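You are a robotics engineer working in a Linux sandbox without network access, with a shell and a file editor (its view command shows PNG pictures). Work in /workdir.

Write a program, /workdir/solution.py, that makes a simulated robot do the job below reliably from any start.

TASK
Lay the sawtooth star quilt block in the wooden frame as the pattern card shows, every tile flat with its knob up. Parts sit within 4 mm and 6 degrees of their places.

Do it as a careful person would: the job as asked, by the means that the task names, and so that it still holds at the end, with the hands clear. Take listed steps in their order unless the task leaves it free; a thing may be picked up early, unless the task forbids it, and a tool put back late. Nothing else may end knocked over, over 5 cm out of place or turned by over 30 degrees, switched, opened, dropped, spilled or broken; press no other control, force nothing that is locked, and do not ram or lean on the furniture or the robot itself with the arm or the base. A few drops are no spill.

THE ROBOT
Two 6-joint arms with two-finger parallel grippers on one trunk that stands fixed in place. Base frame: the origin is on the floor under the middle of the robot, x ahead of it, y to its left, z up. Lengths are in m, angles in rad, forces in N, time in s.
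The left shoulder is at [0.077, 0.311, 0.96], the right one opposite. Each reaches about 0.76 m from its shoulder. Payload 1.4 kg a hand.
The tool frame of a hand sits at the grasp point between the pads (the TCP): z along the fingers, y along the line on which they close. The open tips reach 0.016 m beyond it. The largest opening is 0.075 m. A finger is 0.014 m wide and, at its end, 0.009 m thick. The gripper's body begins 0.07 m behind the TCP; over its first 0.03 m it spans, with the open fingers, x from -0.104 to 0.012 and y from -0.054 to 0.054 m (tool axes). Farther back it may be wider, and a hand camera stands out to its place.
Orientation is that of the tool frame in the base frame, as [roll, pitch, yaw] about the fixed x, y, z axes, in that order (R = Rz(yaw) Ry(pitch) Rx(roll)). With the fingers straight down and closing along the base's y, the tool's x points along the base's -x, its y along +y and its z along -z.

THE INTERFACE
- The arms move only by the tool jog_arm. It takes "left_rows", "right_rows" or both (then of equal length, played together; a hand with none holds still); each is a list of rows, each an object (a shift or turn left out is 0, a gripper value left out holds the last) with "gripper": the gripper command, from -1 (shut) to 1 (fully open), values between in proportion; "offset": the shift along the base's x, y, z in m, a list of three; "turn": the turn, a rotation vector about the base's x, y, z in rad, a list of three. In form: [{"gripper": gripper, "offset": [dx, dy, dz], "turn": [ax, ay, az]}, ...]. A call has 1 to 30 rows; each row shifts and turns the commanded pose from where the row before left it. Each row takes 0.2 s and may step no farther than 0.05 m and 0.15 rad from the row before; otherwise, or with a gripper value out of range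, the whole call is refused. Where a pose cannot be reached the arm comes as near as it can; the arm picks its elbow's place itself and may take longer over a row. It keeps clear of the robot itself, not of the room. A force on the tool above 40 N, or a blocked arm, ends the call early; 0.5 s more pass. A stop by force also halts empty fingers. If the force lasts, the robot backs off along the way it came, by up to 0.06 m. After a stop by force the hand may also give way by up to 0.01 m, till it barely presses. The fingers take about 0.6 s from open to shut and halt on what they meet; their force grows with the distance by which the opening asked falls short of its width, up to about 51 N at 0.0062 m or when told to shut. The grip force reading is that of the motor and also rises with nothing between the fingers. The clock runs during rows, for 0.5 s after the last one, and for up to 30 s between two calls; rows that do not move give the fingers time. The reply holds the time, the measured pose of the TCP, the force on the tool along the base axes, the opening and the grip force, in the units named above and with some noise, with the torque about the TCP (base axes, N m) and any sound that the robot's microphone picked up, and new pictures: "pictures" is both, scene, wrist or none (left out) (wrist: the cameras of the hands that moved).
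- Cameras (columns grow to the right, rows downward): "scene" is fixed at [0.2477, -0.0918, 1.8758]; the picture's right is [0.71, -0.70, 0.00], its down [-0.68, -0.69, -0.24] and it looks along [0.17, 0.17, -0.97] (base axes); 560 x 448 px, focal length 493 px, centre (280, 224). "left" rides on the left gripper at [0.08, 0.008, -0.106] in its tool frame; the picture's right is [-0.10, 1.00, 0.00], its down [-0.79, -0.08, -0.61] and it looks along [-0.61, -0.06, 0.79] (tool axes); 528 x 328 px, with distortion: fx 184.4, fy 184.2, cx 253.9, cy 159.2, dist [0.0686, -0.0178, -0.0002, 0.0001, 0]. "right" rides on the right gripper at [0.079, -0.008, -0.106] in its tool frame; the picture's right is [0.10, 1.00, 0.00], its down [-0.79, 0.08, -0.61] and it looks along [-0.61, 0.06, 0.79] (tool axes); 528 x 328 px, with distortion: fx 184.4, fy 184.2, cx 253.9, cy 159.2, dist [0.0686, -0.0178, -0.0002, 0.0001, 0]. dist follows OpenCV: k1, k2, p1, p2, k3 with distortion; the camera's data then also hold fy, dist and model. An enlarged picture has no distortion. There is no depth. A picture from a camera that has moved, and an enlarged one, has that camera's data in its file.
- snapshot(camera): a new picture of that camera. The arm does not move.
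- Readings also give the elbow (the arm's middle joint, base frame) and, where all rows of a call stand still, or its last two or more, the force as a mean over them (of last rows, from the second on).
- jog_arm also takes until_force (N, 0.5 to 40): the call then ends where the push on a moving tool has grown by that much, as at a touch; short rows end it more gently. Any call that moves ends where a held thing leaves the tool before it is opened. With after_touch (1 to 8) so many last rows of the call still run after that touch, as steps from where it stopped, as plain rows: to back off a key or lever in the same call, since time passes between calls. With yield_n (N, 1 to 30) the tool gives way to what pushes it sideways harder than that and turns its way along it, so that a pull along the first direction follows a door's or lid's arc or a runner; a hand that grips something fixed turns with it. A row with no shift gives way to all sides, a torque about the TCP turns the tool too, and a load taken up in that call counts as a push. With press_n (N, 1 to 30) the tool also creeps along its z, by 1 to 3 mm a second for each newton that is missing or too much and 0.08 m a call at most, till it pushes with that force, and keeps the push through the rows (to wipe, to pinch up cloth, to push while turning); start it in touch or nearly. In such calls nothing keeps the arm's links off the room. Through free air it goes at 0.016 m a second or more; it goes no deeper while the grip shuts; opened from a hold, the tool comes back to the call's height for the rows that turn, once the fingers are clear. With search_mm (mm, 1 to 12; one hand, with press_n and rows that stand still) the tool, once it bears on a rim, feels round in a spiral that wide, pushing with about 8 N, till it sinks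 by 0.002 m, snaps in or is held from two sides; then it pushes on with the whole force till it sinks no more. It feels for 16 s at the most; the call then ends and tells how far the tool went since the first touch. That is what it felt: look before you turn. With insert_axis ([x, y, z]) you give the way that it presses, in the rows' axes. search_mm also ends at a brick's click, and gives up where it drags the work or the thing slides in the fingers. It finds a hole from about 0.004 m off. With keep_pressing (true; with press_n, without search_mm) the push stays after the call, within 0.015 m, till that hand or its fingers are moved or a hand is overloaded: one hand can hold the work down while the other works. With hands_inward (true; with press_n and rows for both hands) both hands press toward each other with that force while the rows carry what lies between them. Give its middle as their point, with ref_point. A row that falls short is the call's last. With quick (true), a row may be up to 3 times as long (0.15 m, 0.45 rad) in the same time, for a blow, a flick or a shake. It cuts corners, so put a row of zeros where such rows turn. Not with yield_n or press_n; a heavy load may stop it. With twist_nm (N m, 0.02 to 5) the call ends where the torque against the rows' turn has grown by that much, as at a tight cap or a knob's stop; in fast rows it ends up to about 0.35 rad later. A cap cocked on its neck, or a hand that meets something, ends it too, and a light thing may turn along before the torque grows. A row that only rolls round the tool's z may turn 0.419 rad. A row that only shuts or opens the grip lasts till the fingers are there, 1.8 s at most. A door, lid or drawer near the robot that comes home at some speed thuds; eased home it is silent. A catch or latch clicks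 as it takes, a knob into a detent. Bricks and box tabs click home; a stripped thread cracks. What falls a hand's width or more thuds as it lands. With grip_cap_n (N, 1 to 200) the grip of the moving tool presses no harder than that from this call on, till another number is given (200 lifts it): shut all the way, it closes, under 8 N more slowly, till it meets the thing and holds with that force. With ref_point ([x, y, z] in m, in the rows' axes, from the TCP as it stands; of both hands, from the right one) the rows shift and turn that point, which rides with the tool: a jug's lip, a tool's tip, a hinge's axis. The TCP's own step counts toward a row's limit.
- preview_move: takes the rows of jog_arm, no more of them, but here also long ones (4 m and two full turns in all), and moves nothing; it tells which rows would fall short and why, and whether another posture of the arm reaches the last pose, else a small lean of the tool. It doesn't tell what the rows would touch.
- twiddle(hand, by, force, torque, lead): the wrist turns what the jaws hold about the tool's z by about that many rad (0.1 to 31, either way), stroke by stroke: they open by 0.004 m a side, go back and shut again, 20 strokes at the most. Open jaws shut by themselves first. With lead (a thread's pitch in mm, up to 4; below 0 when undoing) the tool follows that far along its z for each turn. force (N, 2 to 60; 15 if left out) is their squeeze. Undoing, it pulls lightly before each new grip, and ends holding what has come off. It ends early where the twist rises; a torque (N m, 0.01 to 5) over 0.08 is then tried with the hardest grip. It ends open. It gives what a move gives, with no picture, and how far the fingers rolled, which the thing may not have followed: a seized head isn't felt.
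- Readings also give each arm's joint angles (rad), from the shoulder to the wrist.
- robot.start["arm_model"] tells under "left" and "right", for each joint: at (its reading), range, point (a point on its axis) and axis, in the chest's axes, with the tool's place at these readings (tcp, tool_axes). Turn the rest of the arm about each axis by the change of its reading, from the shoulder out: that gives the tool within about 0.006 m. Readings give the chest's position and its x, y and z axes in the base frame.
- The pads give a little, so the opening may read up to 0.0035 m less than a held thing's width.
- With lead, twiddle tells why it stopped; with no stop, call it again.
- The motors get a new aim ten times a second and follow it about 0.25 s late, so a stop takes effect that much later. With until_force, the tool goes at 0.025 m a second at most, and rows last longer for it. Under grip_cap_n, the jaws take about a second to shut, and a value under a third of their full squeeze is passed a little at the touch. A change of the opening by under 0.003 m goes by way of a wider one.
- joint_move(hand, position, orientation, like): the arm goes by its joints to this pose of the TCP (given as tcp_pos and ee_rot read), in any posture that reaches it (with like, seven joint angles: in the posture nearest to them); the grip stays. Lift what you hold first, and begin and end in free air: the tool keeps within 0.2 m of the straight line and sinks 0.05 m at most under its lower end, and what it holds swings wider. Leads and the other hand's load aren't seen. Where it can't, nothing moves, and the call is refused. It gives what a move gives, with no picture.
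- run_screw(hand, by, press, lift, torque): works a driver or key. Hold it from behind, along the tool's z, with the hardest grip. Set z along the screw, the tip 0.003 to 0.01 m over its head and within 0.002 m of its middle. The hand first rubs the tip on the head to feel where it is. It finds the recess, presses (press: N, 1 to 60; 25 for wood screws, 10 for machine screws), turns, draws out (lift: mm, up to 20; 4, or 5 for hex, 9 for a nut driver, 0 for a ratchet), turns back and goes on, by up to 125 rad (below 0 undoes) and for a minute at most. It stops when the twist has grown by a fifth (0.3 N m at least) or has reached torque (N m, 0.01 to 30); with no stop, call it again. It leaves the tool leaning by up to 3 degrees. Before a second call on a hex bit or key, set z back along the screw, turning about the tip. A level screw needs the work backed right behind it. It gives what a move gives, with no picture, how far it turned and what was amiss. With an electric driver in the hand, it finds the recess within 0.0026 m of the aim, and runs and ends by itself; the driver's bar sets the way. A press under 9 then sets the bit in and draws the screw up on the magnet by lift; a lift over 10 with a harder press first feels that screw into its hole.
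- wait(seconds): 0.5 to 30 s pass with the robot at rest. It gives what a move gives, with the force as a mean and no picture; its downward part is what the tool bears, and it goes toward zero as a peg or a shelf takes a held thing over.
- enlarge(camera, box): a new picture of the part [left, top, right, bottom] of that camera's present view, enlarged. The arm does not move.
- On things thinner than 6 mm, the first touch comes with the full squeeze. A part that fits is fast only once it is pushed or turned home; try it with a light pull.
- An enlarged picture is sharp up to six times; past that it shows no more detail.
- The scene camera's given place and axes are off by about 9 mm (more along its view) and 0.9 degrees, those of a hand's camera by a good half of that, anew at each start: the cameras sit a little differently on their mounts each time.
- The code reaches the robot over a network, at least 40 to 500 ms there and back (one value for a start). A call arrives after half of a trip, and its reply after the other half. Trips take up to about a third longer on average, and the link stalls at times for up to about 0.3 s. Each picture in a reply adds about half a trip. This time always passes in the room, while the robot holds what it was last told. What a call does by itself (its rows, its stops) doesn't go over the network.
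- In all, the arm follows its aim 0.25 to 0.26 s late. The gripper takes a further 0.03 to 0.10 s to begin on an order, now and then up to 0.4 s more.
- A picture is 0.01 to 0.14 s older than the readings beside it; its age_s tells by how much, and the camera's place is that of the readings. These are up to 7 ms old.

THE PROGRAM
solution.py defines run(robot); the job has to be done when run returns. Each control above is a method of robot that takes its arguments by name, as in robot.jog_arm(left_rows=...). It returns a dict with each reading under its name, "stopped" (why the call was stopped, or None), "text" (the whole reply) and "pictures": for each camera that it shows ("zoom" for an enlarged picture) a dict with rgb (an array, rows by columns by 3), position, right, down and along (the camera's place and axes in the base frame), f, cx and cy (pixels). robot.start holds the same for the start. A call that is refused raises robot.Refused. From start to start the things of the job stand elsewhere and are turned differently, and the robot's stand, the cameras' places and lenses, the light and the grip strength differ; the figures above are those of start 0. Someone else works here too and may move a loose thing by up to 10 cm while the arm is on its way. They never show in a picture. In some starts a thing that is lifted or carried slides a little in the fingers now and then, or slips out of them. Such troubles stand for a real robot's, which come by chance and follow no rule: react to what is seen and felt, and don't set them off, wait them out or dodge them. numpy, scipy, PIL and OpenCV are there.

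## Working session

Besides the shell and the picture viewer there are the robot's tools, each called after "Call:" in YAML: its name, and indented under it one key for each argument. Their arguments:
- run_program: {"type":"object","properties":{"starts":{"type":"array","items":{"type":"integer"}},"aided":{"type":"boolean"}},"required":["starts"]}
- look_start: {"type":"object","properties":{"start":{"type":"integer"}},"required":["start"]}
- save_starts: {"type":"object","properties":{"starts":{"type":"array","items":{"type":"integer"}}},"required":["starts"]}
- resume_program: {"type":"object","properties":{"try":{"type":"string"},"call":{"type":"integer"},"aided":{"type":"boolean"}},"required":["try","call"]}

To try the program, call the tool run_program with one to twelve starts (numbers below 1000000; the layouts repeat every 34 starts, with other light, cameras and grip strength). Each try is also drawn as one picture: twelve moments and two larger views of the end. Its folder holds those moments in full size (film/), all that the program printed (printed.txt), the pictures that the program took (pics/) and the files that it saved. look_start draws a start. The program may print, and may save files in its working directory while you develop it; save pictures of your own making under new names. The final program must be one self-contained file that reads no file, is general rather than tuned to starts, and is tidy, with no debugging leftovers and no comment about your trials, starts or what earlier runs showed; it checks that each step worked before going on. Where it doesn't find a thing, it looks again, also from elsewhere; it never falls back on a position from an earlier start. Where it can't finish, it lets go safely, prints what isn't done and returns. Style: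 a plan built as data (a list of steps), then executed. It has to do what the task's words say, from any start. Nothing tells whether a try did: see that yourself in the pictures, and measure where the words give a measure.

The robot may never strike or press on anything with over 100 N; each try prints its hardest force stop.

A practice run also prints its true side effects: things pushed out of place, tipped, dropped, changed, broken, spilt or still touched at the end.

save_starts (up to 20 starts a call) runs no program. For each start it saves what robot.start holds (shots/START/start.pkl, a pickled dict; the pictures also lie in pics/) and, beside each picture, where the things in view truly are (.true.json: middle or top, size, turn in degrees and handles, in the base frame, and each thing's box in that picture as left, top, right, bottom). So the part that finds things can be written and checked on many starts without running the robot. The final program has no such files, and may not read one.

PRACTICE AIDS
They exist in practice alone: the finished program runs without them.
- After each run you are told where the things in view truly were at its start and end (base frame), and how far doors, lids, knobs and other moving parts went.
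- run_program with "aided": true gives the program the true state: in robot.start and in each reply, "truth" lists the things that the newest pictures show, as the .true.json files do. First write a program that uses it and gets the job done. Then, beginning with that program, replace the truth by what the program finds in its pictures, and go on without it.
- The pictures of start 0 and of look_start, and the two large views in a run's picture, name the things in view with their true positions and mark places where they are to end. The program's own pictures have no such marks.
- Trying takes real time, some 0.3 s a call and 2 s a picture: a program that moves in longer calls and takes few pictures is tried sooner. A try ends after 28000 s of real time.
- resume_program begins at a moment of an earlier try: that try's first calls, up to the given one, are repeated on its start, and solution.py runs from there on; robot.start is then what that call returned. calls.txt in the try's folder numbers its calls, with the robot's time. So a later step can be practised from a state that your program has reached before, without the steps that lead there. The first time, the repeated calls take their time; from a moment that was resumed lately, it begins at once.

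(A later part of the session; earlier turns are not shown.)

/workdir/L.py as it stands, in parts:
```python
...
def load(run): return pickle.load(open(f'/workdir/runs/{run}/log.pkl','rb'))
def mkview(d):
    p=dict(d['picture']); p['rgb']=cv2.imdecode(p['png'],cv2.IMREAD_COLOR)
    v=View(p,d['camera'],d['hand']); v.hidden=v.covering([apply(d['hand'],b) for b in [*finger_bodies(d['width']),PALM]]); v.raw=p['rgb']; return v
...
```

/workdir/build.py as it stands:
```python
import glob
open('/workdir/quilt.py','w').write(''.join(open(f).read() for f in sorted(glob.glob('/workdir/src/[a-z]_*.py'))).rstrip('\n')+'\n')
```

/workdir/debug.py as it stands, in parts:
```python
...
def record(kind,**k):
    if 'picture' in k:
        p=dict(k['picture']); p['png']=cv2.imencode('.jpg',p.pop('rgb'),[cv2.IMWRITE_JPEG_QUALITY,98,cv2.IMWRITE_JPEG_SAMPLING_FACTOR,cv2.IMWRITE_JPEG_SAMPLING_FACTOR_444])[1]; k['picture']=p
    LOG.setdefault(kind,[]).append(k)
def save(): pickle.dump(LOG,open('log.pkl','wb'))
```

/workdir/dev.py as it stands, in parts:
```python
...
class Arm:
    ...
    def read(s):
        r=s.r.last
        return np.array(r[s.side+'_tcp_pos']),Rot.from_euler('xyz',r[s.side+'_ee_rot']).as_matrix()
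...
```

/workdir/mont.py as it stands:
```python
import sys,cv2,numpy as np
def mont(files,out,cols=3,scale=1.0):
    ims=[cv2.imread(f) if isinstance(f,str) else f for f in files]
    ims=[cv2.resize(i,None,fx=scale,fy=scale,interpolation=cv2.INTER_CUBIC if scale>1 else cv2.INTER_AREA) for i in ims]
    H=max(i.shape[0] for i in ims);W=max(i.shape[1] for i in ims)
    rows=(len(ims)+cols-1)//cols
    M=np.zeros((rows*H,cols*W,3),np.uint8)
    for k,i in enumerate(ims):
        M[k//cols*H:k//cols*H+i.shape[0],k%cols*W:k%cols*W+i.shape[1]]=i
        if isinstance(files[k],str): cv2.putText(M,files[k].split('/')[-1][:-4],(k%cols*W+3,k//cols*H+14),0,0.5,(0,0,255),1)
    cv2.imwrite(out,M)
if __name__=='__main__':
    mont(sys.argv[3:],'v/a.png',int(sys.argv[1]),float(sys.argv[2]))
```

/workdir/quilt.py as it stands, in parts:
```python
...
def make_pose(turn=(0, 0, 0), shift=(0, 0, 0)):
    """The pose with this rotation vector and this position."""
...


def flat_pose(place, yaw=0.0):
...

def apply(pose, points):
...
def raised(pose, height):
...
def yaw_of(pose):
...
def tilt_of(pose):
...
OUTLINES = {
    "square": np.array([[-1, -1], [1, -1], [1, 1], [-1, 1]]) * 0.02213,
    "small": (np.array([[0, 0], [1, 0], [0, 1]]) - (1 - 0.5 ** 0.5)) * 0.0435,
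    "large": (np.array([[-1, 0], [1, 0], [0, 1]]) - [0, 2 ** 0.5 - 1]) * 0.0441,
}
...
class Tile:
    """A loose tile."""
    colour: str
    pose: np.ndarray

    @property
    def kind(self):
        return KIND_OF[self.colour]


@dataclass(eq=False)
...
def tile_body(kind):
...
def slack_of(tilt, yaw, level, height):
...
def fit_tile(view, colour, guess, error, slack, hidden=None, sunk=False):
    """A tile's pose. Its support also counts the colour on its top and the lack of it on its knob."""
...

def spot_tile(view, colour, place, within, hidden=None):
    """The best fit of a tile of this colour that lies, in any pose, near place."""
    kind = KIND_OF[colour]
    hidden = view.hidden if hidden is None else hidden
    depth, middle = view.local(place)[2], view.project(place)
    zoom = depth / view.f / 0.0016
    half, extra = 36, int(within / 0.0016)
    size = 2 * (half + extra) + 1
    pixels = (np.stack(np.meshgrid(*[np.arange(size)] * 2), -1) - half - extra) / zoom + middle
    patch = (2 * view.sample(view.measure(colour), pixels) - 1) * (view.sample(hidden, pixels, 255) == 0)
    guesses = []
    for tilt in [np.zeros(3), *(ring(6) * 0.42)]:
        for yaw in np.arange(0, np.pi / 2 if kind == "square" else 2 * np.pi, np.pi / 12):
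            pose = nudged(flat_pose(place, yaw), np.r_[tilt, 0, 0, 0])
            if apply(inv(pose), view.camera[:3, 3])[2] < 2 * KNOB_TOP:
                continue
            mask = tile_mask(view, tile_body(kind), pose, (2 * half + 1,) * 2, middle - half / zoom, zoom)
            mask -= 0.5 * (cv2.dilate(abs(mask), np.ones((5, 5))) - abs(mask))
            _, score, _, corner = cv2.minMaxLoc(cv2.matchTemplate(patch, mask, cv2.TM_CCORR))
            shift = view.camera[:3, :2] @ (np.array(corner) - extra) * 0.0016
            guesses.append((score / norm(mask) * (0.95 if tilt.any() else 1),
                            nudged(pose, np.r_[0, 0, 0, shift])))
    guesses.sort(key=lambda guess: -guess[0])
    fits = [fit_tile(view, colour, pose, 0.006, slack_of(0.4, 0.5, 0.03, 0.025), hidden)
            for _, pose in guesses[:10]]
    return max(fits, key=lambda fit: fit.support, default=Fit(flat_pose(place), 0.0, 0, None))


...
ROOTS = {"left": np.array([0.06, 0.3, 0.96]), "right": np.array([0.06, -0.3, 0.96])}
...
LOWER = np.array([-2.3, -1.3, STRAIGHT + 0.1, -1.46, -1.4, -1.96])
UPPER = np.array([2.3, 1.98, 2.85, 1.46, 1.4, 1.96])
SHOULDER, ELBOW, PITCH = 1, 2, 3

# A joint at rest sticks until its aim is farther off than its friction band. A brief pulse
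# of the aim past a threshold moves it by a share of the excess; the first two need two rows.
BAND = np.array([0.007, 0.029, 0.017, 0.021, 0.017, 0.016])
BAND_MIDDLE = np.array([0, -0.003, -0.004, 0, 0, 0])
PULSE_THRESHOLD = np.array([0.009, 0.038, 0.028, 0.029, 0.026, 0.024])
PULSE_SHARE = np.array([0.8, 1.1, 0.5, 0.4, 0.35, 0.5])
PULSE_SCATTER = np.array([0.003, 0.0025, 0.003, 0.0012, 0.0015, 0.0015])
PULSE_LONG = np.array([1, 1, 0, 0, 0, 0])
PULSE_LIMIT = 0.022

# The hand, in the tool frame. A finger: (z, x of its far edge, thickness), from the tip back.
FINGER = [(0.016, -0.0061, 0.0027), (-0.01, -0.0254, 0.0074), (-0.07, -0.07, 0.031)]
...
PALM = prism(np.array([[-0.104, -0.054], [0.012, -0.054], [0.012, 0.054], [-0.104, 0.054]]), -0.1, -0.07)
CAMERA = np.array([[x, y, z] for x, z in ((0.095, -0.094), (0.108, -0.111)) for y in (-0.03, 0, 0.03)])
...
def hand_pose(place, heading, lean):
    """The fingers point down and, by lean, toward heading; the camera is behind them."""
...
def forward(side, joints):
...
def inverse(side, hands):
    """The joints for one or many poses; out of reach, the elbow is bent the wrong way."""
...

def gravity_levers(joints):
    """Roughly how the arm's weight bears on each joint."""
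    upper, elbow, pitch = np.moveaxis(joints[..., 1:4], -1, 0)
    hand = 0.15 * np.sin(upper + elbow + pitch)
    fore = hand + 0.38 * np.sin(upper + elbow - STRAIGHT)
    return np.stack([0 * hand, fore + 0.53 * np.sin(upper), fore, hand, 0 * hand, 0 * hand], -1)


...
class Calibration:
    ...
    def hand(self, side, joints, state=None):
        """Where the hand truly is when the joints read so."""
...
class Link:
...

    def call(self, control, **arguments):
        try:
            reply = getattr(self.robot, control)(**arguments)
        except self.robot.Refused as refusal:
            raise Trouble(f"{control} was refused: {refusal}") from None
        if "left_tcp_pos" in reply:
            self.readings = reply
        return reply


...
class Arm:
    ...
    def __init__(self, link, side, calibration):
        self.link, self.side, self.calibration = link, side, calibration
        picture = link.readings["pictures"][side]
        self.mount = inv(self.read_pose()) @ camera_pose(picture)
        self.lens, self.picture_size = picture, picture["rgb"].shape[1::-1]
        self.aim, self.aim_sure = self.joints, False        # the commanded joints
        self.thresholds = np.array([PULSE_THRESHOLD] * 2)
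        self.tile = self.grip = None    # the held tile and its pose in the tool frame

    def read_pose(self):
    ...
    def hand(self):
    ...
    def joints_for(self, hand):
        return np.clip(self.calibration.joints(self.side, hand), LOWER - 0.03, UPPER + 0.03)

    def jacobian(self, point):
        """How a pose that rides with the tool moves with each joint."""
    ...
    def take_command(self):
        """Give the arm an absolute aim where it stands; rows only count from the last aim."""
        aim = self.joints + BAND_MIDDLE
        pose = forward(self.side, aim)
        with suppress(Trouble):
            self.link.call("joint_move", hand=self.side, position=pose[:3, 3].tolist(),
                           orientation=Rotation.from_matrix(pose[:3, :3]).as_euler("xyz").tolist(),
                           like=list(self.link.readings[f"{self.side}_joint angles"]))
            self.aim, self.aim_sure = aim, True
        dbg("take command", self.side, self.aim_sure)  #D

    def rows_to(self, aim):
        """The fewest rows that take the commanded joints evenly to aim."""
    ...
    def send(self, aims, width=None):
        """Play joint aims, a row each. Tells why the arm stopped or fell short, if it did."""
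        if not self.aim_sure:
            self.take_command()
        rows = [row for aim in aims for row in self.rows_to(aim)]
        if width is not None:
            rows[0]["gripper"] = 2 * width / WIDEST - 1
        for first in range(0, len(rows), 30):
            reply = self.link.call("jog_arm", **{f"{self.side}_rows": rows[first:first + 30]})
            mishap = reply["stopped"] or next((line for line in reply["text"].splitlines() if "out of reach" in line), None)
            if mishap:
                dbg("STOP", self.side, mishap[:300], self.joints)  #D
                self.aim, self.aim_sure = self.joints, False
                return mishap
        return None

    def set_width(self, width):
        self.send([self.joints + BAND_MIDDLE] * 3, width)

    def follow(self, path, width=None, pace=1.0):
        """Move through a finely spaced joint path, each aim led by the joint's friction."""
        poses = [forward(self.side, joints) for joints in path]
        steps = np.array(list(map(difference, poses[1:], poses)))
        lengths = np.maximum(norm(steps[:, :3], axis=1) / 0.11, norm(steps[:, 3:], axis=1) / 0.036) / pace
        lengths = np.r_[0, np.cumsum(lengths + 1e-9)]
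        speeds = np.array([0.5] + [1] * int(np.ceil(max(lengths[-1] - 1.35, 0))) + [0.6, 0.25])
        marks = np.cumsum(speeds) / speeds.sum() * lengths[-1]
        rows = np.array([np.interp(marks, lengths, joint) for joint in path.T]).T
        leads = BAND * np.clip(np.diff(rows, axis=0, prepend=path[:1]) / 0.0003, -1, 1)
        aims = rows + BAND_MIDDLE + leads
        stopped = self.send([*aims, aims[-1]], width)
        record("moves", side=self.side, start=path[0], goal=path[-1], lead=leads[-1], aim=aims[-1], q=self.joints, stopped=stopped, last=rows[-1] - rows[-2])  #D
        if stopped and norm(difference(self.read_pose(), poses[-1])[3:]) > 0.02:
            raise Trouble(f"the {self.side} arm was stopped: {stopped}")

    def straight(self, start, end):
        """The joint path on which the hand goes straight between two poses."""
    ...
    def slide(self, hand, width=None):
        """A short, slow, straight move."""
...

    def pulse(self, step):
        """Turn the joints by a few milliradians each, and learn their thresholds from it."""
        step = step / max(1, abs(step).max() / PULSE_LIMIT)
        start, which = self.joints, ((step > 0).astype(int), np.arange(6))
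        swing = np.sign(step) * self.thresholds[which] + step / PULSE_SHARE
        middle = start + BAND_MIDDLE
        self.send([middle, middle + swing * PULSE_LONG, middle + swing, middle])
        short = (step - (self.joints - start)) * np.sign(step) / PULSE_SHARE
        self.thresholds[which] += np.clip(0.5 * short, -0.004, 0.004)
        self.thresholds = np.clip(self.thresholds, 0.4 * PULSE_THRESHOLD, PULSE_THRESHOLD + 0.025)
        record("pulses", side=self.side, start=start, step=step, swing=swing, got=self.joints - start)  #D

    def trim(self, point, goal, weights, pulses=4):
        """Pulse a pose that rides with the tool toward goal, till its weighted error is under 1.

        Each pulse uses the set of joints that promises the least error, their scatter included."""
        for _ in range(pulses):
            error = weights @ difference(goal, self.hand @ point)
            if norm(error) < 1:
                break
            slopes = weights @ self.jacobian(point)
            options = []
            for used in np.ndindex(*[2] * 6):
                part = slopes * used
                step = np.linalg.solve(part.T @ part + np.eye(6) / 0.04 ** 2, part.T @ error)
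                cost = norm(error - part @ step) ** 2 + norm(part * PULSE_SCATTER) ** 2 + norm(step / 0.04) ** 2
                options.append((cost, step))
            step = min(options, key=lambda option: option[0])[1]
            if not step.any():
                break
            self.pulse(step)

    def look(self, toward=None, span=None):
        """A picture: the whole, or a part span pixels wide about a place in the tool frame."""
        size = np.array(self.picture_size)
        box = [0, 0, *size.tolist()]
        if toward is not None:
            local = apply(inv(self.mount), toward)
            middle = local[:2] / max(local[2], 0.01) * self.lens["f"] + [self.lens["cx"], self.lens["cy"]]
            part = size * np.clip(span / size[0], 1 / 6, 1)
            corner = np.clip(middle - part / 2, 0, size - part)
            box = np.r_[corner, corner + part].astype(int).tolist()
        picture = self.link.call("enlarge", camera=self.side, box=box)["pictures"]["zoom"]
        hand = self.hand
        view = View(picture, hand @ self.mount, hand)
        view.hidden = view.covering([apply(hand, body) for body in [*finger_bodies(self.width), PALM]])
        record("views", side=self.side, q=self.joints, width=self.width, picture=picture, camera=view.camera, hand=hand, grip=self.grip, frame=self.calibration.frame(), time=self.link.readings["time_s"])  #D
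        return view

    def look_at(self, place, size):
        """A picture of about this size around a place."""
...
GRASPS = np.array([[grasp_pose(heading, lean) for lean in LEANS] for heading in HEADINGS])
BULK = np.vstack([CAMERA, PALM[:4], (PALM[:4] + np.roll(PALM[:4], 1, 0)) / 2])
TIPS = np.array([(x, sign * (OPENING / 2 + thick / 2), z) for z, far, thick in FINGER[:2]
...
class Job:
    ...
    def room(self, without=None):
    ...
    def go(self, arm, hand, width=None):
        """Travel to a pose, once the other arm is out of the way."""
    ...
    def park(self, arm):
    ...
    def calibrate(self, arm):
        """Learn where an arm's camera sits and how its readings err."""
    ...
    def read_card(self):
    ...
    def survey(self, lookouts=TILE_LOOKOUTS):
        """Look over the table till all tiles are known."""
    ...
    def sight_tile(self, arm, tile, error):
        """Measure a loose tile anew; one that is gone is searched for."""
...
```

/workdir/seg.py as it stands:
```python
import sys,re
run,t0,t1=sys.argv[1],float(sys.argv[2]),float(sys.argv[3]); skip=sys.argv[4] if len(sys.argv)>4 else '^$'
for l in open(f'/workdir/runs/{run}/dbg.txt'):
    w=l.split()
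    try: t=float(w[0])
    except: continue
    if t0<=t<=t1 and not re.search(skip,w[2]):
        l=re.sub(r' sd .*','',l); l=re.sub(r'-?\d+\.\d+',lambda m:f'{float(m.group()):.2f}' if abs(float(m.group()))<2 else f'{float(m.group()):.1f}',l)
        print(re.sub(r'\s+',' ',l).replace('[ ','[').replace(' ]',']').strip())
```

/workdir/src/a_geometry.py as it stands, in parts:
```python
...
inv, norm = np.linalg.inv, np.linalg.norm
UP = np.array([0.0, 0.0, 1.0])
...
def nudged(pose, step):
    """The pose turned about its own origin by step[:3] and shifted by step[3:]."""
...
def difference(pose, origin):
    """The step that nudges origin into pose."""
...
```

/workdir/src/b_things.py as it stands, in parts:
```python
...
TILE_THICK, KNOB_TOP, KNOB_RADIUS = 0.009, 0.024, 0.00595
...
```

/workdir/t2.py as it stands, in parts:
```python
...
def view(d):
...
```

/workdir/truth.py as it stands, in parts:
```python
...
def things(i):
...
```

```bash
cd /workdir; cat truth.py; cat > t40.py <<'E'
from truth import things
import numpy as np
from quilt import *
for i in range(34):
    T=things(i); F=[t for t in T if 'frame' in t['name']][0]
    tl=[t for t in T if 'tile' in t['name']]
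    for t in tl:
        c=np.array(t['centre']); r=min(np.hypot(*(c[:2]-R[:2])) for R in ROOTS.values())
        if r>0.675 or c[2]>0.7625: print(i,'F',np.round(F['centre'][:2],3),t['name'][:14],np.round(c,3),'r %.3f'%r,'dx %.3f'%(c[0]-F['centre'][0]),{k:t[k] for k in t if k in('tilt','yaw')}, 'near %.3f'%min(np.hypot(*(c[:2]-np.array(u['centre'][:2]))) for u in tl if u is not t))
print(T[0],T[1],T[2],[t['name'] for t in T])
E
OMP_NUM_THREADS=1 python3 t40.py
```

```text
import json,pickle,numpy as np
def things(i):
    th={}
    for c in ['scene','left','right']:
        for t in json.load(open(f'/workdir/shots/{i}/pics/000_{c}.true.json'))['things']:
            th[(t['name'],tuple(t['centre']))]=t
    return list(th.values())
def start(i): return pickle.load(open(f'/workdir/shots/{i}/start.pkl','rb'))
1 F [ 0.47 -0.14] large triangle [ 0.683 -0.039  0.755] r 0.675 dx 0.213 {'yaw': -28.0, 'tilt': 11} near 0.146
13 F [ 0.52 -0.09] large triangle [ 0.72  -0.014  0.756] r 0.719 dx 0.200 {'yaw': 94.0, 'tilt': 12} near 0.101
13 F [ 0.52 -0.09] large triangle [ 0.766 -0.283  0.752] r 0.706 dx 0.246 {'yaw': -108.0, 'tilt': 0} near 0.112
13 F [ 0.52 -0.09] small triangle [0.742 0.141 0.752] r 0.700 dx 0.222 {'yaw': -87.0, 'tilt': 0} near 0.157
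18 F [ 0.47 -0.04] large triangle [ 0.693 -0.015  0.752] r 0.694 dx 0.223 {'yaw': -97.0, 'tilt': 0} near 0.105
18 F [ 0.47 -0.04] small triangle [0.74  0.31  0.752] r 0.680 dx 0.270 {'yaw': 54.0, 'tilt': 0} near 0.173
21 F [ 0.47 -0.04] large triangle [0.678 0.023 0.754] r 0.677 dx 0.208 {'yaw': 154.0, 'tilt': 8} near 0.107
23 F [ 0.52 -0.09] small triangle [ 0.747 -0.211  0.752] r 0.693 dx 0.227 {'yaw': -33.0, 'tilt': 0} near 0.105
23 F [ 0.52 -0.09] small triangle [0.754 0.162 0.752] r 0.708 dx 0.234 {'yaw': 67.0, 'tilt': 0} near 0.202
24 F [ 0.47 -0.14] small triangle [0.711 0.077 0.752] r 0.688 dx 0.241 {'yaw': -95.0, 'tilt': 0} near 0.110
26 F [ 0.52 -0.09] square tile [ 0.774 -0.264  0.752] r 0.715 dx 0.254 {'yaw': 87.0, 'tilt': 0} near 0.146
26 F [ 0.52 -0.09] large triangle [0.735 0.051 0.752] r 0.719 dx 0.215 {'yaw': 130.0, 'tilt': 0} near 0.172
26 F [ 0.52 -0.09] small triangle [ 0.751 -0.12   0.752] r 0.714 dx 0.231 {'yaw': 110.0, 'tilt': 0} near 0.090
26 F [ 0.52 -0.09] small triangle [ 0.739 -0.425  0.752] r 0.690 dx 0.219 {'yaw': 6.0, 'tilt': 0} near 0.107
29 F [ 0.47 -0.04] large triangle [0.771 0.239 0.752] r 0.714 dx 0.301 {'yaw': -69.0, 'tilt': 0} near 0.111
31 F [ 0.52 -0.19] square tile [ 0.757 -0.333  0.752] r 0.698 dx 0.237 {'yaw': -71.0, 'tilt': 0} near 0.088
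31 F [ 0.52 -0.19] small triangle [ 0.75  -0.421  0.752] r 0.701 dx 0.230 {'yaw': -61.0, 'tilt': 0} near 0.088
31 F [ 0.52 -0.19] small triangle [ 0.754 -0.186  0.752] r 0.703 dx 0.234 {'yaw': 120.0, 'tilt': 0} near 0.147
{'name': 'quilt block frame', 'centre': [0.42, -0.04, 0.755], 'size': [0.216, 0.216, 0.015], 'yaw': -90.0, 'tilt': 0, 'foot_top_z': [0.748, 0.763], 'box': [266, 59, 423, 177]} {'name': 'square tile', 'centre': [0.589, 0.092, 0.76], 'size': [0.044, 0.044, 0.024], 'yaw': -166.0, 'tilt': 0, 'foot_top_z': [0.748, 0.772], 'box': [351, 184, 375, 202]} {'name': 'square tile', 'centre': [0.514, -0.306, 0.76], 'size': [0.044, 0.044, 0.024], 'yaw': -56.0, 'tilt': 0, 'foot_top_z': [0.748, 0.772], 'box': [177, 156, 208, 170]} ['quilt block frame', 'square tile', 'square tile', 'square tile', 'square tile', 'large triangle tile', 'large triangle tile', 'large triangle tile', 'large triangle tile', 'small triangle tile', 'small triangle tile', 'small triangle tile', 'small triangle tile', 'small triangle tile', 'small triangle tile', 'small triangle tile']
```

```bash
cd /workdir; cat > t41.py <<'E'
from quilt import *
np.set_printoptions(precision=3,suppress=True)
bulk=np.vstack([CAMERA,PALM])
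for q2min in (0.45,0.8):
  print('q2',q2min)
  for roll in (0,45,60,75,90,100,110):
    out=[]
    for L in (35,40,45,50,55,60):
        best=0
        for r in np.arange(0.6,0.8,0.002):
            for a in np.radians([-20,-10,0,10,20]):
                h=hand_pose((0.06+r,0.3,0.751),a,np.radians(L))@make_pose((0,0,np.radians(roll)))@make_pose(shift=(0,0,-0.016))
                q=inverse('left',h)
                if q[2]>q2min and abs(q[5])<2.0: best=max(best,r)
        cl=apply(h,bulk)[:,2].min()-0.748
        out.append(f'L{L}: {best:.3f}/{1000*cl:3.0f}')
    print(roll,'  '.join(out))
E
OMP_NUM_THREADS=1 python3 t41.py; for s in 3 5 7 16 22; do echo == $s; grep -E "TROUBLE|STOP" runs/015_start$s/dbg.txt | grep -v "does not go in" | cut -c1-230; done
```

```text
q2 0.45
0 L35: 0.642/ 39  L40: 0.664/ 26  L45: 0.682/ 14  L50: 0.700/  1  L55: 0.716/-13  L60: 0.730/-27
45 L35: 0.658/ 42  L40: 0.676/ 30  L45: 0.694/ 18  L50: 0.712/  6  L55: 0.726/ -6  L60: 0.738/-19
60 L35: 0.668/ 43  L40: 0.686/ 35  L45: 0.702/ 27  L50: 0.718/ 17  L55: 0.732/  6  L60: 0.744/ -6
75 L35: 0.678/ 42  L40: 0.694/ 33  L45: 0.710/ 25  L50: 0.726/ 16  L55: 0.738/  7  L60: 0.748/ -2
90 L35: 0.686/ 42  L40: 0.704/ 34  L45: 0.718/ 26  L50: 0.732/ 17  L55: 0.744/  8  L60: 0.752/ -1
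100 L35: 0.690/ 33  L40: 0.708/ 23  L45: 0.722/ 13  L50: 0.736/  4  L55: 0.746/ -6  L60: 0.756/-16
110 L35: 0.690/ 24  L40: 0.706/ 13  L45: 0.722/  3  L50: 0.734/ -8  L55: 0.744/-18  L60: 0.758/-29
q2 0.8
0 L35: 0.626/ 39  L40: 0.646/ 26  L45: 0.666/ 14  L50: 0.684/  1  L55: 0.700/-13  L60: 0.714/-27
45 L35: 0.640/ 42  L40: 0.660/ 30  L45: 0.678/ 18  L50: 0.694/  6  L55: 0.708/ -6  L60: 0.722/-19
60 L35: 0.650/ 43  L40: 0.668/ 35  L45: 0.686/ 27  L50: 0.700/ 17  L55: 0.714/  6  L60: 0.726/ -6
75 L35: 0.660/ 42  L40: 0.678/ 33  L45: 0.694/ 25  L50: 0.708/ 16  L55: 0.720/  7  L60: 0.732/ -2
90 L35: 0.670/ 42  L40: 0.686/ 34  L45: 0.702/ 26  L50: 0.714/ 17  L55: 0.726/  8  L60: 0.736/ -1
100 L35: 0.674/ 33  L40: 0.690/ 23  L45: 0.706/ 13  L50: 0.718/  4  L55: 0.730/ -6  L60: 0.738/-16
110 L35: 0.672/ 24  L40: 0.690/ 13  L45: 0.704/  3  L50: 0.716/ -8  L55: 0.726/-18  L60: 0.740/-29
== 3
 667.5 v189 TROUBLE a red tile is not where it was
1321.2 v399 TROUBLE the tile has shifted in the fingers
== 5
 906.8 v298 TROUBLE the yellow tile does not lie right
1252.5 v413 STOP right stopped in row 9 (right hand): the held thing left the tool; the commanded pose is now the measured one [ 0.34  0.48  1.86  0.78  0.03 -0.31]
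1252.5 v413 TROUBLE the right arm was stopped: stopped in row 9 (right hand): the held thing left the tool; the commanded pose is now the measured one
1503.3 v524 STOP right stopped in row 1 (right hand): the held thing left the tool; the commanded pose is now the measured one [-0.18  0.51  1.99  0.7  -0.07 -0.22]
1871.1 v656 STOP left left hand out of reach, approached as far as the arm can: row 3 (row 3: joint 4 at its end (1 is at the shoulder); short by 0.009 m and 0.07 rad) [-1.14  1.33  0.42  1.52  0.19  0.65]
1877.3 v660 TROUBLE the tile has shifted in the fingers
== 7
 581.9 v148 TROUBLE the red tile is not in the fingers
1398.1 v378 TROUBLE the tile has shifted in the fingers
1670.0 v447 TROUBLE a blue tile is not where it was
== 16
 448.1 v153 TROUBLE the fingers missed the knob of a red tile
 668.2 v230 TROUBLE a yellow tile is not where it was
3108.7 v1294 TROUBLE the red tile is not in the fingers
3122.3 v1299 TROUBLE the red tile is not in the fingers
3148.2 v1312 TROUBLE the red tile is not in the fingers
3190.1 v1331 TROUBLE the red tile is not in the fingers
3201.8 v1336 TROUBLE the red tile is not in the fingers
3245.8 v1349 TROUBLE the red tile is not in the fingers
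3264.7 v1358 TROUBLE the red tile is not in the fingers
3279.9 v1365 TROUBLE the red tile is not in the fingers
3312.2 v1373 TROUBLE a yellow tile is not where it was
3566.3 v1481 TROUBLE the fingers missed the knob of a yellow tile
4264.0 v1927 STOP right right hand out of reach, approached as far as the arm can: row 11 (row 11: the arm would meet the robot's body; short by 0.001 m and 0.07 rad) [-0.08  0.02  2.51  0.65  0.06  0.2 ]
4264.0 v1927 TROUBLE the right arm was stopped: right hand out of reach, approached as far as the arm can: row 11 (row 11: the arm would meet the robot's body; short by 0.001 m and 0.07 rad)
== 22
 725.3 v212 STOP right stopped in row 16 (right hand): the arm was blocked; the commanded pose is now the measured one [ 0.9   0.65  1.71  0.15 -0.13  0.33]
 836.8 v238 TROUBLE the tile has shifted in the fingers
 992.3 v281 TROUBLE the tile has shifted in the fingers
```

```bash
cd /workdir; python3 seg.py 015_start5 1238 1278 'frame|pick' | cut -c1-150; echo; python3 seg.py 015_start5 1495 1523 'frame|pick' | cut -c1-150; echo; python3 seg.py 015_start22 715 745 'frame' | cut -c1-150; echo; python3 seg.py 015_start16 4250 4275 | cut -c1-150; cat > t42.py <<'E'
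import sys,numpy as np
for run in sys.argv[1:]:
    prev=None; out=[]
    for l in open(f'runs/{run}/dbg.txt'):
        w=l.replace('[',' ').replace(']',' ').split()
        if len(w)<3: continue
        if w[2]=='pick': prev='pick'; n=0
        if w[2]=='held' and prev:
            n+=1; d=np.array(list(map(float,w[5:11])))
            if n<=2 and float(w[3])>0.6 and (np.linalg.norm(d[:3])>90 or np.linalg.norm(d[3:])>4): out.append(f'{w[0]} n{n} s{w[3]} {d.round(0)}')
    print(run,*out,sep='\n  ')
E
python3 t42.py 015_start{3,5,7,16,22}
```

```text
1238.0 v412 tile yellow 0.77 104 [-7.0 3.4 -6.1 -0.33 -1.85 0.47]
1247.4 v413 held 0.76 77 [42.8 -38.5 14.5 -4.4 -0.29 -2.6] 0.01
1247.4 v413 grip [-49.1 0.53 14.1 2.4 -1.43 -1.36]
1247.4 v413 destination True [333.9 -152.9 755.1] [0.54 0.58 1.91 0.65 0.04 -0.27]
1252.5 v413 STOP right stopped in row 9 (right hand): the held thing left the tool; the commanded pose is now the measured one [0.34 0.48 1.86 0.78 0.
1252.5 v413 TROUBLE the right arm was stopped: stopped in row 9 (right hand): the held thing left the tool; the commanded pose is now the measured one
1253.4 v413 take command right True
1254.8 v414 held 0.00 0 [0. -0. 0. 0. 0. 0.] 0.00
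1258.4 v416 spot yellow 0.85 123 [386.3 -357.9 749.6] 0.68 -118.5
1258.4 v416 choose yellow [-32.2 -58.3] [inf 0.03] [386.3 -357.9 749.6]
1264.5 v417 tile yellow 0.86 123 [10.9 2.5 3.5 -3.0 0.84 -1.20]
1264.5 v417 grasp right 0.05 0.00 [-0.10 0.62 1.88 0.61 0. -0.41]
1266.7 v418 tile yellow 0.75 118 [-0.88 3.4 -0.67 0.20 0.44 -0.44]
1276.3 v419 held 0.81 82 [20.6 -29.9 -8.9 -0.30 0.19 -1.97] 0.01
1276.3 v419 grip [-25.9 -6.5 -1.98 -2.1 2.8 -2.4]
1276.3 v419 destination True [333.9 -152.9 755.1] [0.55 0.59 1.90 0.63 0.02 -0.24]

1500.5 v524 held 0.84 121 [-30.5 -3.4 174.8 -4.2 6.6 22.7] 0.00
1503.3 v524 STOP right stopped in row 1 (right hand): the held thing left the tool; the commanded pose is now the measured one [-0.18 0.51 1.99 0.70 -
1504.2 v524 take command right True
1507.4 v525 tile yellow 0.82 132 [6.8 5.1 3.4 -0.11 -0.19 1.99]
1507.4 v525 choose blue [71.4 0.] [inf 0.02] [490.7 -375.9 749.4]
1510.6 v526 tile blue 0.86 155 [-1.72 4.2 -0.74 3.5 1.69 -0.92]
1510.6 v526 grasp right 0.05 0.00 [-0.10 1.02 1.12 0.97 -0. -0.44]
1512.7 v527 tile blue 0.86 149 [1.25 -4.0 -0.09 0.19 0.32 -0.10]
1522.1 v528 held 0.83 119 [1.21 -4.1 0.24 -0.84 0.16 -0.92] 0.01
1522.1 v528 grip [13.3 5.3 -4.7 -0.46 1.28 -1.23]
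1522.1 v528 destination True [438.7 -96.9 755.3] [0.49 0.97 1.20 0.95 0.02 0.23]

718.5 v212 held 0.67 85 [-1315.8 -25.6 -1946.0 -1.56 0.19 0.05] 0.01
718.5 v212 grip [-3.7 -53.9 -2349.2 1.08 -8.3 -0.56]
718.5 v212 destination False [384.1 57.1 747.5] [0.89 0.71 1.77 0.07 -0.13 0.33]
725.3 v212 STOP right stopped in row 16 (right hand): the arm was blocked; the commanded pose is now the measured one [0.90 0.65 1.71 0.15 -0.13 0.33]
725.3 v213 held 0.65 106 [1253.7 -9.8 2005.6 -0.16 0.03 -0.34] 0.01
728.2 v213 take command right True

4250.1 v1926 held 0.65 133 [36.9 -39.4 5.2 0.23 -0.18 -0.93] 0.01
4258.0 v1927 tile blue 0.68 130 [6.8 6.2 -6.0 -0.52 -0.56 0.72]
4258.0 v1927 choose blue [-0. -71.4] [5.0 0.25] [266.8 -291.6 750.0]
4264.0 v1927 STOP right right hand out of reach, approached as far as the arm can: row 11 (row 11: the arm would meet the robot's body; short by 0.00 
4264.0 v1927 TROUBLE the right arm was stopped: right hand out of reach, approached as far as the arm can: row 11 (row 11: the arm would meet the robo
4264.0 v1927 choose blue [-0. -71.4] [5.0 0.25] [266.8 -291.6 750.0]
4265.6 v1927 take command right True
4270.2 v1928 tile blue 0.71 151 [-3.6 25.8 18.9 0.82 -1.87 0.59]
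4270.2 v1928 grasp right 0.30 0.00 [0.25 0.20 2.5 0.42 -0.01 -1.32]
4272.0 v1929 tile blue 0.73 135 [0.74 -21.4 -15. -0.23 -0.96 -1.06]
4272.0 v1929 pick error 2.2 [0.39 -2.3 -3.2]
015_start3
  217.3 n2 s0.841 [  5.  -4. -17.  -0.  -0.   4.]
  491.1 n2 s0.669 [-1.590e+02  0.000e+00 -2.325e+03 -0.000e+00 -0.000e+00  2.000e+00]
  1686.8 n2 s0.828 [-56. -12. 118.   0.   0.  -1.]
  3497.8 n1 s0.769 [  -8.  -18. -111.   -2.    0.    0.]
015_start5
  147.0 n1 s0.706 [ 20. -16.  -2.  -6.   0.  -4.]
  535.4 n2 s0.647 [-113.   -1. -251.    0.    0.   -0.]
  1247.4 n1 s0.760 [ 43. -39.  15.  -4.  -0.  -3.]
  1906.0 n2 s0.884 [ 14.  -4. -92.   0.  -0.  -0.]
015_start7
  1560.5 n2 s0.874 [15. -2. -6.  0.  0.  4.]
  1692.0 n2 s0.788 [ 45.  -0. 104.  -0.  -0.  -0.]
015_start16
  376.7 n2 s0.653 [ 59. -47.  23.   1.  -1.   4.]
  3584.3 n1 s0.784 [-12.  -5. -20.  -6.  -0.   1.]
  3720.9 n1 s0.886 [-8.  2.  0.  4. -0. -0.]
  3957.8 n1 s0.724 [-53. -17. 136.   2.  -0.  -1.]
015_start22
  272.3 n2 s0.804 [ -26. -137.  -53.   -2.   -0.    2.]
  485.0 n1 s0.713 [33. 81. 35. -0. -0. -2.]
  718.5 n1 s0.668 [-1316.   -26. -1946.    -2.     0.     0.]
  725.3 n2 s0.654 [1254.  -10. 2006.   -0.    0.   -0.]
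  992.3 n2 s0.674 [-9.780e+02 -3.100e+01 -2.097e+03  1.000e+00 -0.000e+00 -1.000e+00]
```

```bash
cd /workdir; cp -r src src_ctx5; cat > t43.py <<'E'
from L import *
import sys
def fit_flat(view,colour,guess,error,hidden=None,sunk=False):
    fit=fit_tile(view,colour,guess,error,slack_of(1e-4,0.1,0.005,0.005),hidden,sunk)
    top=apply(inv(guess)@fit.pose,UP*TILE_THICK); ray=top-apply(inv(guess),view.camera[:3,3])
    sh=ray*(TILE_THICK-top[2])/ray[2]
    fit.depth=1000*(top[2]-TILE_THICK)
    fit.pose=nudged(fit.pose,np.r_[0,0,0,guess[:3,:3]@sh]); return fit
res={}
for run in sys.argv[1:]:
    log=load(run); V=log['views']; col=None; n=0
    for l in open(f'runs/{run}/dbg.txt'):
        w=l.replace('[',' ').replace(']',' ').split()
        if len(w)<3: continue
        if w[2]=='choose': col=w[3]
        if w[2]=='entry':
            i=int(w[1][1:]); a,b=V[i-1],V[i]
            if not np.allclose(a['hand'],b['hand'],atol=5e-3) or V[i+1]['grip'] is None: continue
            va,vb=mkview(a),mkview(b); g=V[i+1]['grip']
            fa=fit_flat(va,col,va.hand@g,0.003); fb=fit_flat(vb,col,vb.hand@g,0.003)
            d=difference(inv(va.hand)@fa.pose,inv(vb.hand)@fb.pose)*1000
            e=difference(inv(vb.hand)@fb.pose,g)*1000
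            res.setdefault(col,[]).append([fa.support,fb.support,fa.samples,np.linalg.norm(d[:3]),d[3],d[4],fa.depth,fb.depth,np.linalg.norm(e[3:])])
    del log,V
for c,r in res.items():
    r=np.array(r); print(c,len(r)); print(' med',np.median(r,0)); print(' sd ',r.std(0)); print(' max',abs(r).max(0), 'min sup',r[:,:2].min(0))
E
OMP_NUM_THREADS=1 python3 t43.py 015_start{3,5,7,22}
```

```text
green 15
 med [  0.79   0.75 106.     1.37   0.08   0.02  -0.17   0.01   0.01]
 sd  [0.06 0.07 9.2  0.81 0.06 0.06 0.12 0.02 0.01]
 max [  0.84   0.91 119.     2.93   0.16   0.13   0.47   0.06   0.02] min sup [0.66 0.66]
red 26
 med [ 0.66  0.63 93.    2.8   0.06 -0.03 -0.23 -0.01  0.02]
 sd  [ 0.06  0.07 16.74  4.42  0.1   0.08  0.35  0.2   0.04]
 max [  0.86   0.74 116.    18.3    0.21   0.25   0.94   0.86   0.17] min sup [0.5  0.47]
yellow 44
 med [ 0.72  0.72 84.    1.54  0.05  0.03 -0.03  0.03  0.01]
 sd  [ 0.08  0.08 13.35  1.85  0.13  0.09  0.78  0.24  0.06]
 max [  0.83   0.85 115.     7.94   0.82   0.27   4.24   1.32   0.34] min sup [0.44 0.53]
blue 39
 med [  0.76   0.78 116.     0.65   0.02   0.03  -0.03  -0.     0.01]
 sd  [ 0.06  0.07 18.17  0.48  0.06  0.05  0.19  0.04  0.01]
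 max [  0.83   0.87 166.     1.78   0.18   0.12   0.83   0.12   0.05] min sup [0.54 0.62]
```

```bash
cd /workdir
python3 - <<'E'
import re
p='/workdir/src/d_arm.py'; s=open(p).read()
s=s.replace('''SHOULDER, ELBOW, PITCH = 1, 2, 3
''','''SWING, SHOULDER, ELBOW, PITCH = range(4)
''')
s=s.replace('''BAND = np.array([0.007, 0.029,''','''BAND = np.array([0.007, 0.029,''')
s=s.replace('''PULSE_SCATTER = np.array([0.003, 0.0025, 0.003, 0.0012, 0.0015, 0.0015])''','''PULSE_SCATTER = np.array([0.0015, 0.0025, 0.003, 0.0012, 0.0015, 0.0015])''')
s=s.replace('''PULSE_LIMIT = 0.022
''','''PULSE_LIMIT = 0.026
PLAY = np.array([0.003, 0, 0, 0, 0, 0])     # how far each link lags behind its motor, either way
''')
s=s.replace('''        self.aim, self.aim_sure = self.joints, False        # the commanded joints
''','''        self.motors = self.joints = inverse(side, self.read_pose())
        self.aim, self.aim_sure = self.motors, False        # the commanded joints
''')
s=s.replace('''    @property
    def joints(self):
        return inverse(self.side, self.read_pose())

''','''    def call(self, control, **arguments):
        """Use one of the robot's controls, and note where the motors and the links then stand."""
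        reply = self.link.call(control, **arguments)
        self.motors = inverse(self.side, self.read_pose())
        self.joints = np.clip(self.joints, self.motors - PLAY, self.motors + PLAY)
        return reply

''')
s=s.replace('''        aim = self.joints + BAND_MIDDLE
        pose = forward(self.side, aim)
        with suppress(Trouble):
            self.link.call("joint_move", hand=self.side, position=pose[:3, 3].tolist(),
                           orientation=Rotation.from_matrix(pose[:3, :3]).as_euler("xyz").tolist(),
                           like=list(self.link.readings[f"{self.side}_joint angles"]))
''','''        aim = within_limits(self.motors + BAND_MIDDLE, 0.09)
        pose = forward(self.side, aim)
        with suppress(Trouble):
            self.call("joint_move", hand=self.side, position=pose[:3, 3].tolist(),
                      orientation=Rotation.from_matrix(pose[:3, :3]).as_euler("xyz").tolist(),
                      like=list(self.link.readings[f"{self.side}_joint angles"]))
''')
s=s.replace('''        return np.clip(self.calibration.joints(self.side, hand), LOWER - 0.03, UPPER + 0.03)''','''        return within_limits(self.calibration.joints(self.side, hand), 0.03)''')
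s=s.replace('''def gravity_levers(joints):''','''def within_limits(joints, leeway):
    return np.clip(joints, LOWER - leeway, UPPER + leeway)


def gravity_levers(joints):''')
s=s.replace('''        rows = [row for aim in aims for row in self.rows_to(aim)]''','''        rows = [row for aim in aims for row in self.rows_to(within_limits(aim, 0.09))]''')
s=s.replace('''            reply = self.link.call("jog_arm", **{f"{self.side}_rows": rows[first:first + 30]})
            mishap = reply["stopped"] or next((line for line in reply["text"].splitlines() if "out of reach" in line), None)
''','''            reply = self.call("jog_arm", **{f"{self.side}_rows": rows[first:first + 30]})
            mishap = reply["stopped"] or ("out of reach" if "out of reach" in reply["text"] else None)
''')
s=s.replace('''dbg("STOP", self.side, mishap[:300], self.joints)  #D
                self.aim, self.aim_sure = self.joints, False''','''dbg("STOP", self.side, mishap[:200], [l[:250] for l in reply["text"].splitlines() if "out of reach" in l], self.joints)  #D
                self.aim, self.aim_sure = self.motors, False''')
s=s.replace('''        self.send([self.joints + BAND_MIDDLE] * 3, width)''','''        self.send([self.motors + BAND_MIDDLE] * 3, width)''')
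s=s.replace('''        leads = BAND * np.clip(''','''        leads = (BAND + PLAY) * np.clip(''')
old=s[s.index('    def pulse(self, step):'):s.index('    def trim(self')]
new='''    def pulse(self, step, free=True):
        """Turn the joints by a few milliradians each; in free air, learn their thresholds from it."""
        step = step / max(1, abs(step).max() / PULSE_LIMIT)
        step = step + (step != 0) * (np.sign(step) * PLAY + self.joints - self.motors)
        start, which = self.motors, ((step > 0).astype(int), np.arange(6))
        swing = np.sign(step) * self.thresholds[which] + step / PULSE_SHARE
        middle = start + BAND_MIDDLE
        self.send([middle, middle + swing * PULSE_LONG, middle + swing, middle])
        if free:
            short = (step - (self.motors - start)) * np.sign(step) / PULSE_SHARE
            self.thresholds[which] += np.clip(0.5 * short, -0.004, 0.004)
            self.thresholds = np.clip(self.thresholds, 0.4 * PULSE_THRESHOLD, PULSE_THRESHOLD + 0.025)
        record("pulses", side=self.side, start=start, step=step, swing=swing, got=self.motors - start, free=free)  #D

    def heave(self, height):
        """Raise or lower the hand a little by the shoulder alone, whose arc is true whatever the friction."""
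        self.pulse(np.eye(6)[SHOULDER] * height / self.jacobian(np.eye(4))[5, SHOULDER], free=False)

'''
s=s.replace(old,new)
s=s.replace('''    def trim(self, point, goal, weights, pulses=4):''','''    def trim(self, point, goal, weights, pulses=4, free=True):''')
s=s.replace('''            self.pulse(step)
''','''            self.pulse(step, free)
''')
s=s.replace('''        picture = self.link.call("enlarge", camera''','''        picture = self.call("enlarge", camera''')
open(p,'w').write(s)

p='/workdir/src/c_vision.py'; s=open(p).read()
s=s.replace('''def spot_tile(view,''','''def fit_flat(view, colour, guess, error, hidden=None, sunk=False):
    """The pose of a tile that lies in the same plane as the guess.

    A tile's own size tells its distance poorly, so the fit is slid along the line of sight into that plane."""
    fit = fit_tile(view, colour, guess, error, slack_of(1e-4, 0.1, 0.005, 0.005), hidden, sunk)
    top = apply(inv(guess) @ fit.pose, UP * TILE_THICK)
    sight = top - apply(inv(guess), view.camera[:3, 3])
    fit.pose[:3, 3] += guess[:3, :3] @ sight * (TILE_THICK - top[2]) / sight[2]
    return fit


def spot_tile(view,''')
open(p,'w').write(s)
E
cat > src/g_dev.py <<'E'
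LIMIT = 16  #D


def blade(place, heading, lean, roll):
    return hand_pose(place, heading, lean) @ make_pose((0, 0, roll)) @ make_pose(shift=(0, 0, -FINGER[0][0]))


def test_drag(job, tile, mode, depth):
    arm = min(job.arms, key=lambda arm: norm((tile.pose[:3, 3] - ROOTS[arm.side])[:2]))
    out = (tile.pose[:3, 3] - ROOTS[arm.side]) * [1, 1, 0]
    r = norm(out); out /= r
    left = np.cross(UP, out)
    sign = 1 if tile.pose[1, 3] < ROOTS[arm.side][1] else -1
    stroke = -out * 0.03 if mode == "press" else (sign * left - out) * 0.028
    def poses(turn, lean):
        heading = yaw_of(flat_pose((0,0,0), np.arctan2(out[1], out[0]))) + sign * turn
        along = np.array([np.cos(heading), np.sin(heading), 0]); across = np.cross(UP, along) * sign
        roll = max((np.pi / 2, -np.pi / 2), key=lambda roll: blade((0, 0, 0), heading, lean, roll)[:3, 0] @ across)
        top = apply(tile.pose, UP * TILE_THICK) + UP * (0.002 - depth)
        if mode == "press":
            corners = apply(tile.pose, tile_body(tile.kind)[-len(OUTLINES[tile.kind]):]) - apply(tile.pose, UP * TILE_THICK)
            far = corners[norm(corners, axis=1) > 0.025]
            c = min(far, key=lambda c: abs(c @ out) / norm(c) + 0.2 * (c @ out) / norm(c))
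            a = top + c / norm(c) * 0.016
            pts = [a, a, a + stroke]
        else:
            a = top + along * 0.007 - across * 0.012
            pts = [a - across * 0.009, a, a + stroke]
        return np.array([blade(p, heading, lean, roll) for p in pts])
    options = [(job.room(tile).cost(arm, poses(t, l)).max() - 2 * t * (mode != "press"), t, l) for t in (0, 0.15, 0.3) for l in np.radians([35, 40, 45, 48, 51, 54, 57])]
    cost, turn, lean = min(options)
    dbg("DRAG", mode, depth, tile.colour, tile.pose[:3, 3] * 1000, "r", r, "cost", cost, turn, np.degrees(lean))
    if not np.isfinite(cost):
        return
    job.go(arm, raised(poses(turn, lean)[0], 0.035), 0.0)
    job.sight_tile(arm, tile, 0.015)
    arm.slide(raised(poses(turn, lean)[0], 0.012 + depth))
    job.sight_tile(arm, tile, 0.006)
    tip = make_pose(shift=(0, 0, 0.016))
    arm.trim(tip, raised(poses(turn, lean)[0], 0.006 + depth) @ tip, np.diag(1 / np.array([0.1, 0.1, 0.1, 0.002, 0.002, 0.004])))
    job.sight_tile(arm, tile, 0.006)
    p = poses(turn, lean); before = tile.pose.copy()
    dbg("start off", 1000 * difference(p[0] @ tip, arm.hand @ tip), arm.joints)
    if mode == "press":
        arm.slide(p[0]); dbg("down off", 1000 * difference(p[0] @ tip, arm.hand @ tip)); arm.look_at(before[:3, 3], 0.17)
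        arm.slide(p[2])
    else:
        arm.follow(np.vstack([arm.joints, arm.straight(p[0], p[1]), arm.straight(p[1], p[2])]), None, 0.4)
    dbg("end off", 1000 * difference(p[2] @ tip, arm.hand @ tip), np.array(job.link.readings[f"{arm.side}_ft_force"]))
    arm.look_at(before[:3, 3] + stroke, 0.17)
    arm.slide(raised(arm.hand, 0.035))
    tile.pose = make_pose(shift=stroke / 2) @ tile.pose
    job.sight_tile(arm, tile, 0.02)
    moved = tile.pose[:3, 3] - before[:3, 3]
    print(mode, depth, tile.kind, "r %.3f" % r, "lean %.0f" % np.degrees(lean), "meant", np.round([1000 * stroke @ out, 1000 * stroke @ left]), "got", np.round([1000 * moved @ out, 1000 * moved @ left]), "tilt %.0f" % np.degrees(tilt_of(tile.pose)))
    dbg("MOVED", 1000 * moved @ out, 1000 * moved @ left)


def run(robot):
    job = Job(robot)
    try:
        for arm in job.arms: job.park(arm)
        for arm in job.arms: job.calibrate(arm)
        job.read_card(); job.survey()
        far = sorted(job.tiles, key=lambda tile: -min(norm((tile.pose[:3, 3] - root)[:2]) for root in ROOTS.values()))[:4]
        dbg("far", [(t.colour, (1000 * t.pose[:3, 3]).round().tolist()) for t in far])
        for i, tile in enumerate(far):
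            for mode, depth in ([("press", 0.005), ("side", 0.0)], [("side", -0.003), ("press", 0.012)])[i % 2]:
                try:
                    if tile in job.tiles: test_drag(job, tile, mode, depth)
                except Trouble as t:
                    print(t); dbg("TROUBLE", t)
    finally:
        save()
E
python3 build.py && cp quilt.py solution.py && python3 -c "import quilt"
```

```text
(no output)
```

```bash
cd /workdir; python3 - <<'E'
p='/workdir/src/e_routes.py'; s=open(p).read()
s=s.replace("BULK = np.vstack([CAMERA, PALM[:4], (PALM[:4] + np.roll(PALM[:4], 1, 0)) / 2])","BULK = np.vstack([CAMERA, *np.linspace(PALM[4:], np.roll(PALM[4:], 1, 0), 3, endpoint=False)])")
open(p,'w').write(s)
E
python3 build.py && cp quilt.py solution.py && OMP_NUM_THREADS=1 python3 - <<'E'
from quilt import *
print(BULK.round(3))
from truth import things,start
class Rb:
    def __init__(s,i): s.start=start(i)
job=Job(Rb(26)); print(job.arms[0].joints, job.arms[0].jacobian(np.eye(4))[5,1])
E
```

```text
[[ 0.095 -0.03  -0.094]
 [ 0.095  0.    -0.094]
 [ 0.095  0.03  -0.094]
 [ 0.108 -0.03  -0.111]
 [ 0.108  0.    -0.111]
 [ 0.108  0.03  -0.111]
 [-0.104 -0.054 -0.07 ]
 [ 0.012 -0.054 -0.07 ]
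 [ 0.012  0.054 -0.07 ]
 [-0.104  0.054 -0.07 ]
 [-0.104 -0.018 -0.07 ]
 [-0.027 -0.054 -0.07 ]
 [ 0.012  0.018 -0.07 ]
 [-0.065  0.054 -0.07 ]
 [-0.104  0.018 -0.07 ]
 [-0.065 -0.054 -0.07 ]
 [ 0.012 -0.018 -0.07 ]
 [-0.027  0.054 -0.07 ]]
[-0.78851728  0.32936251  1.48448973  1.33641379  0.01610211 -0.77103844] -0.3039438008389794
```

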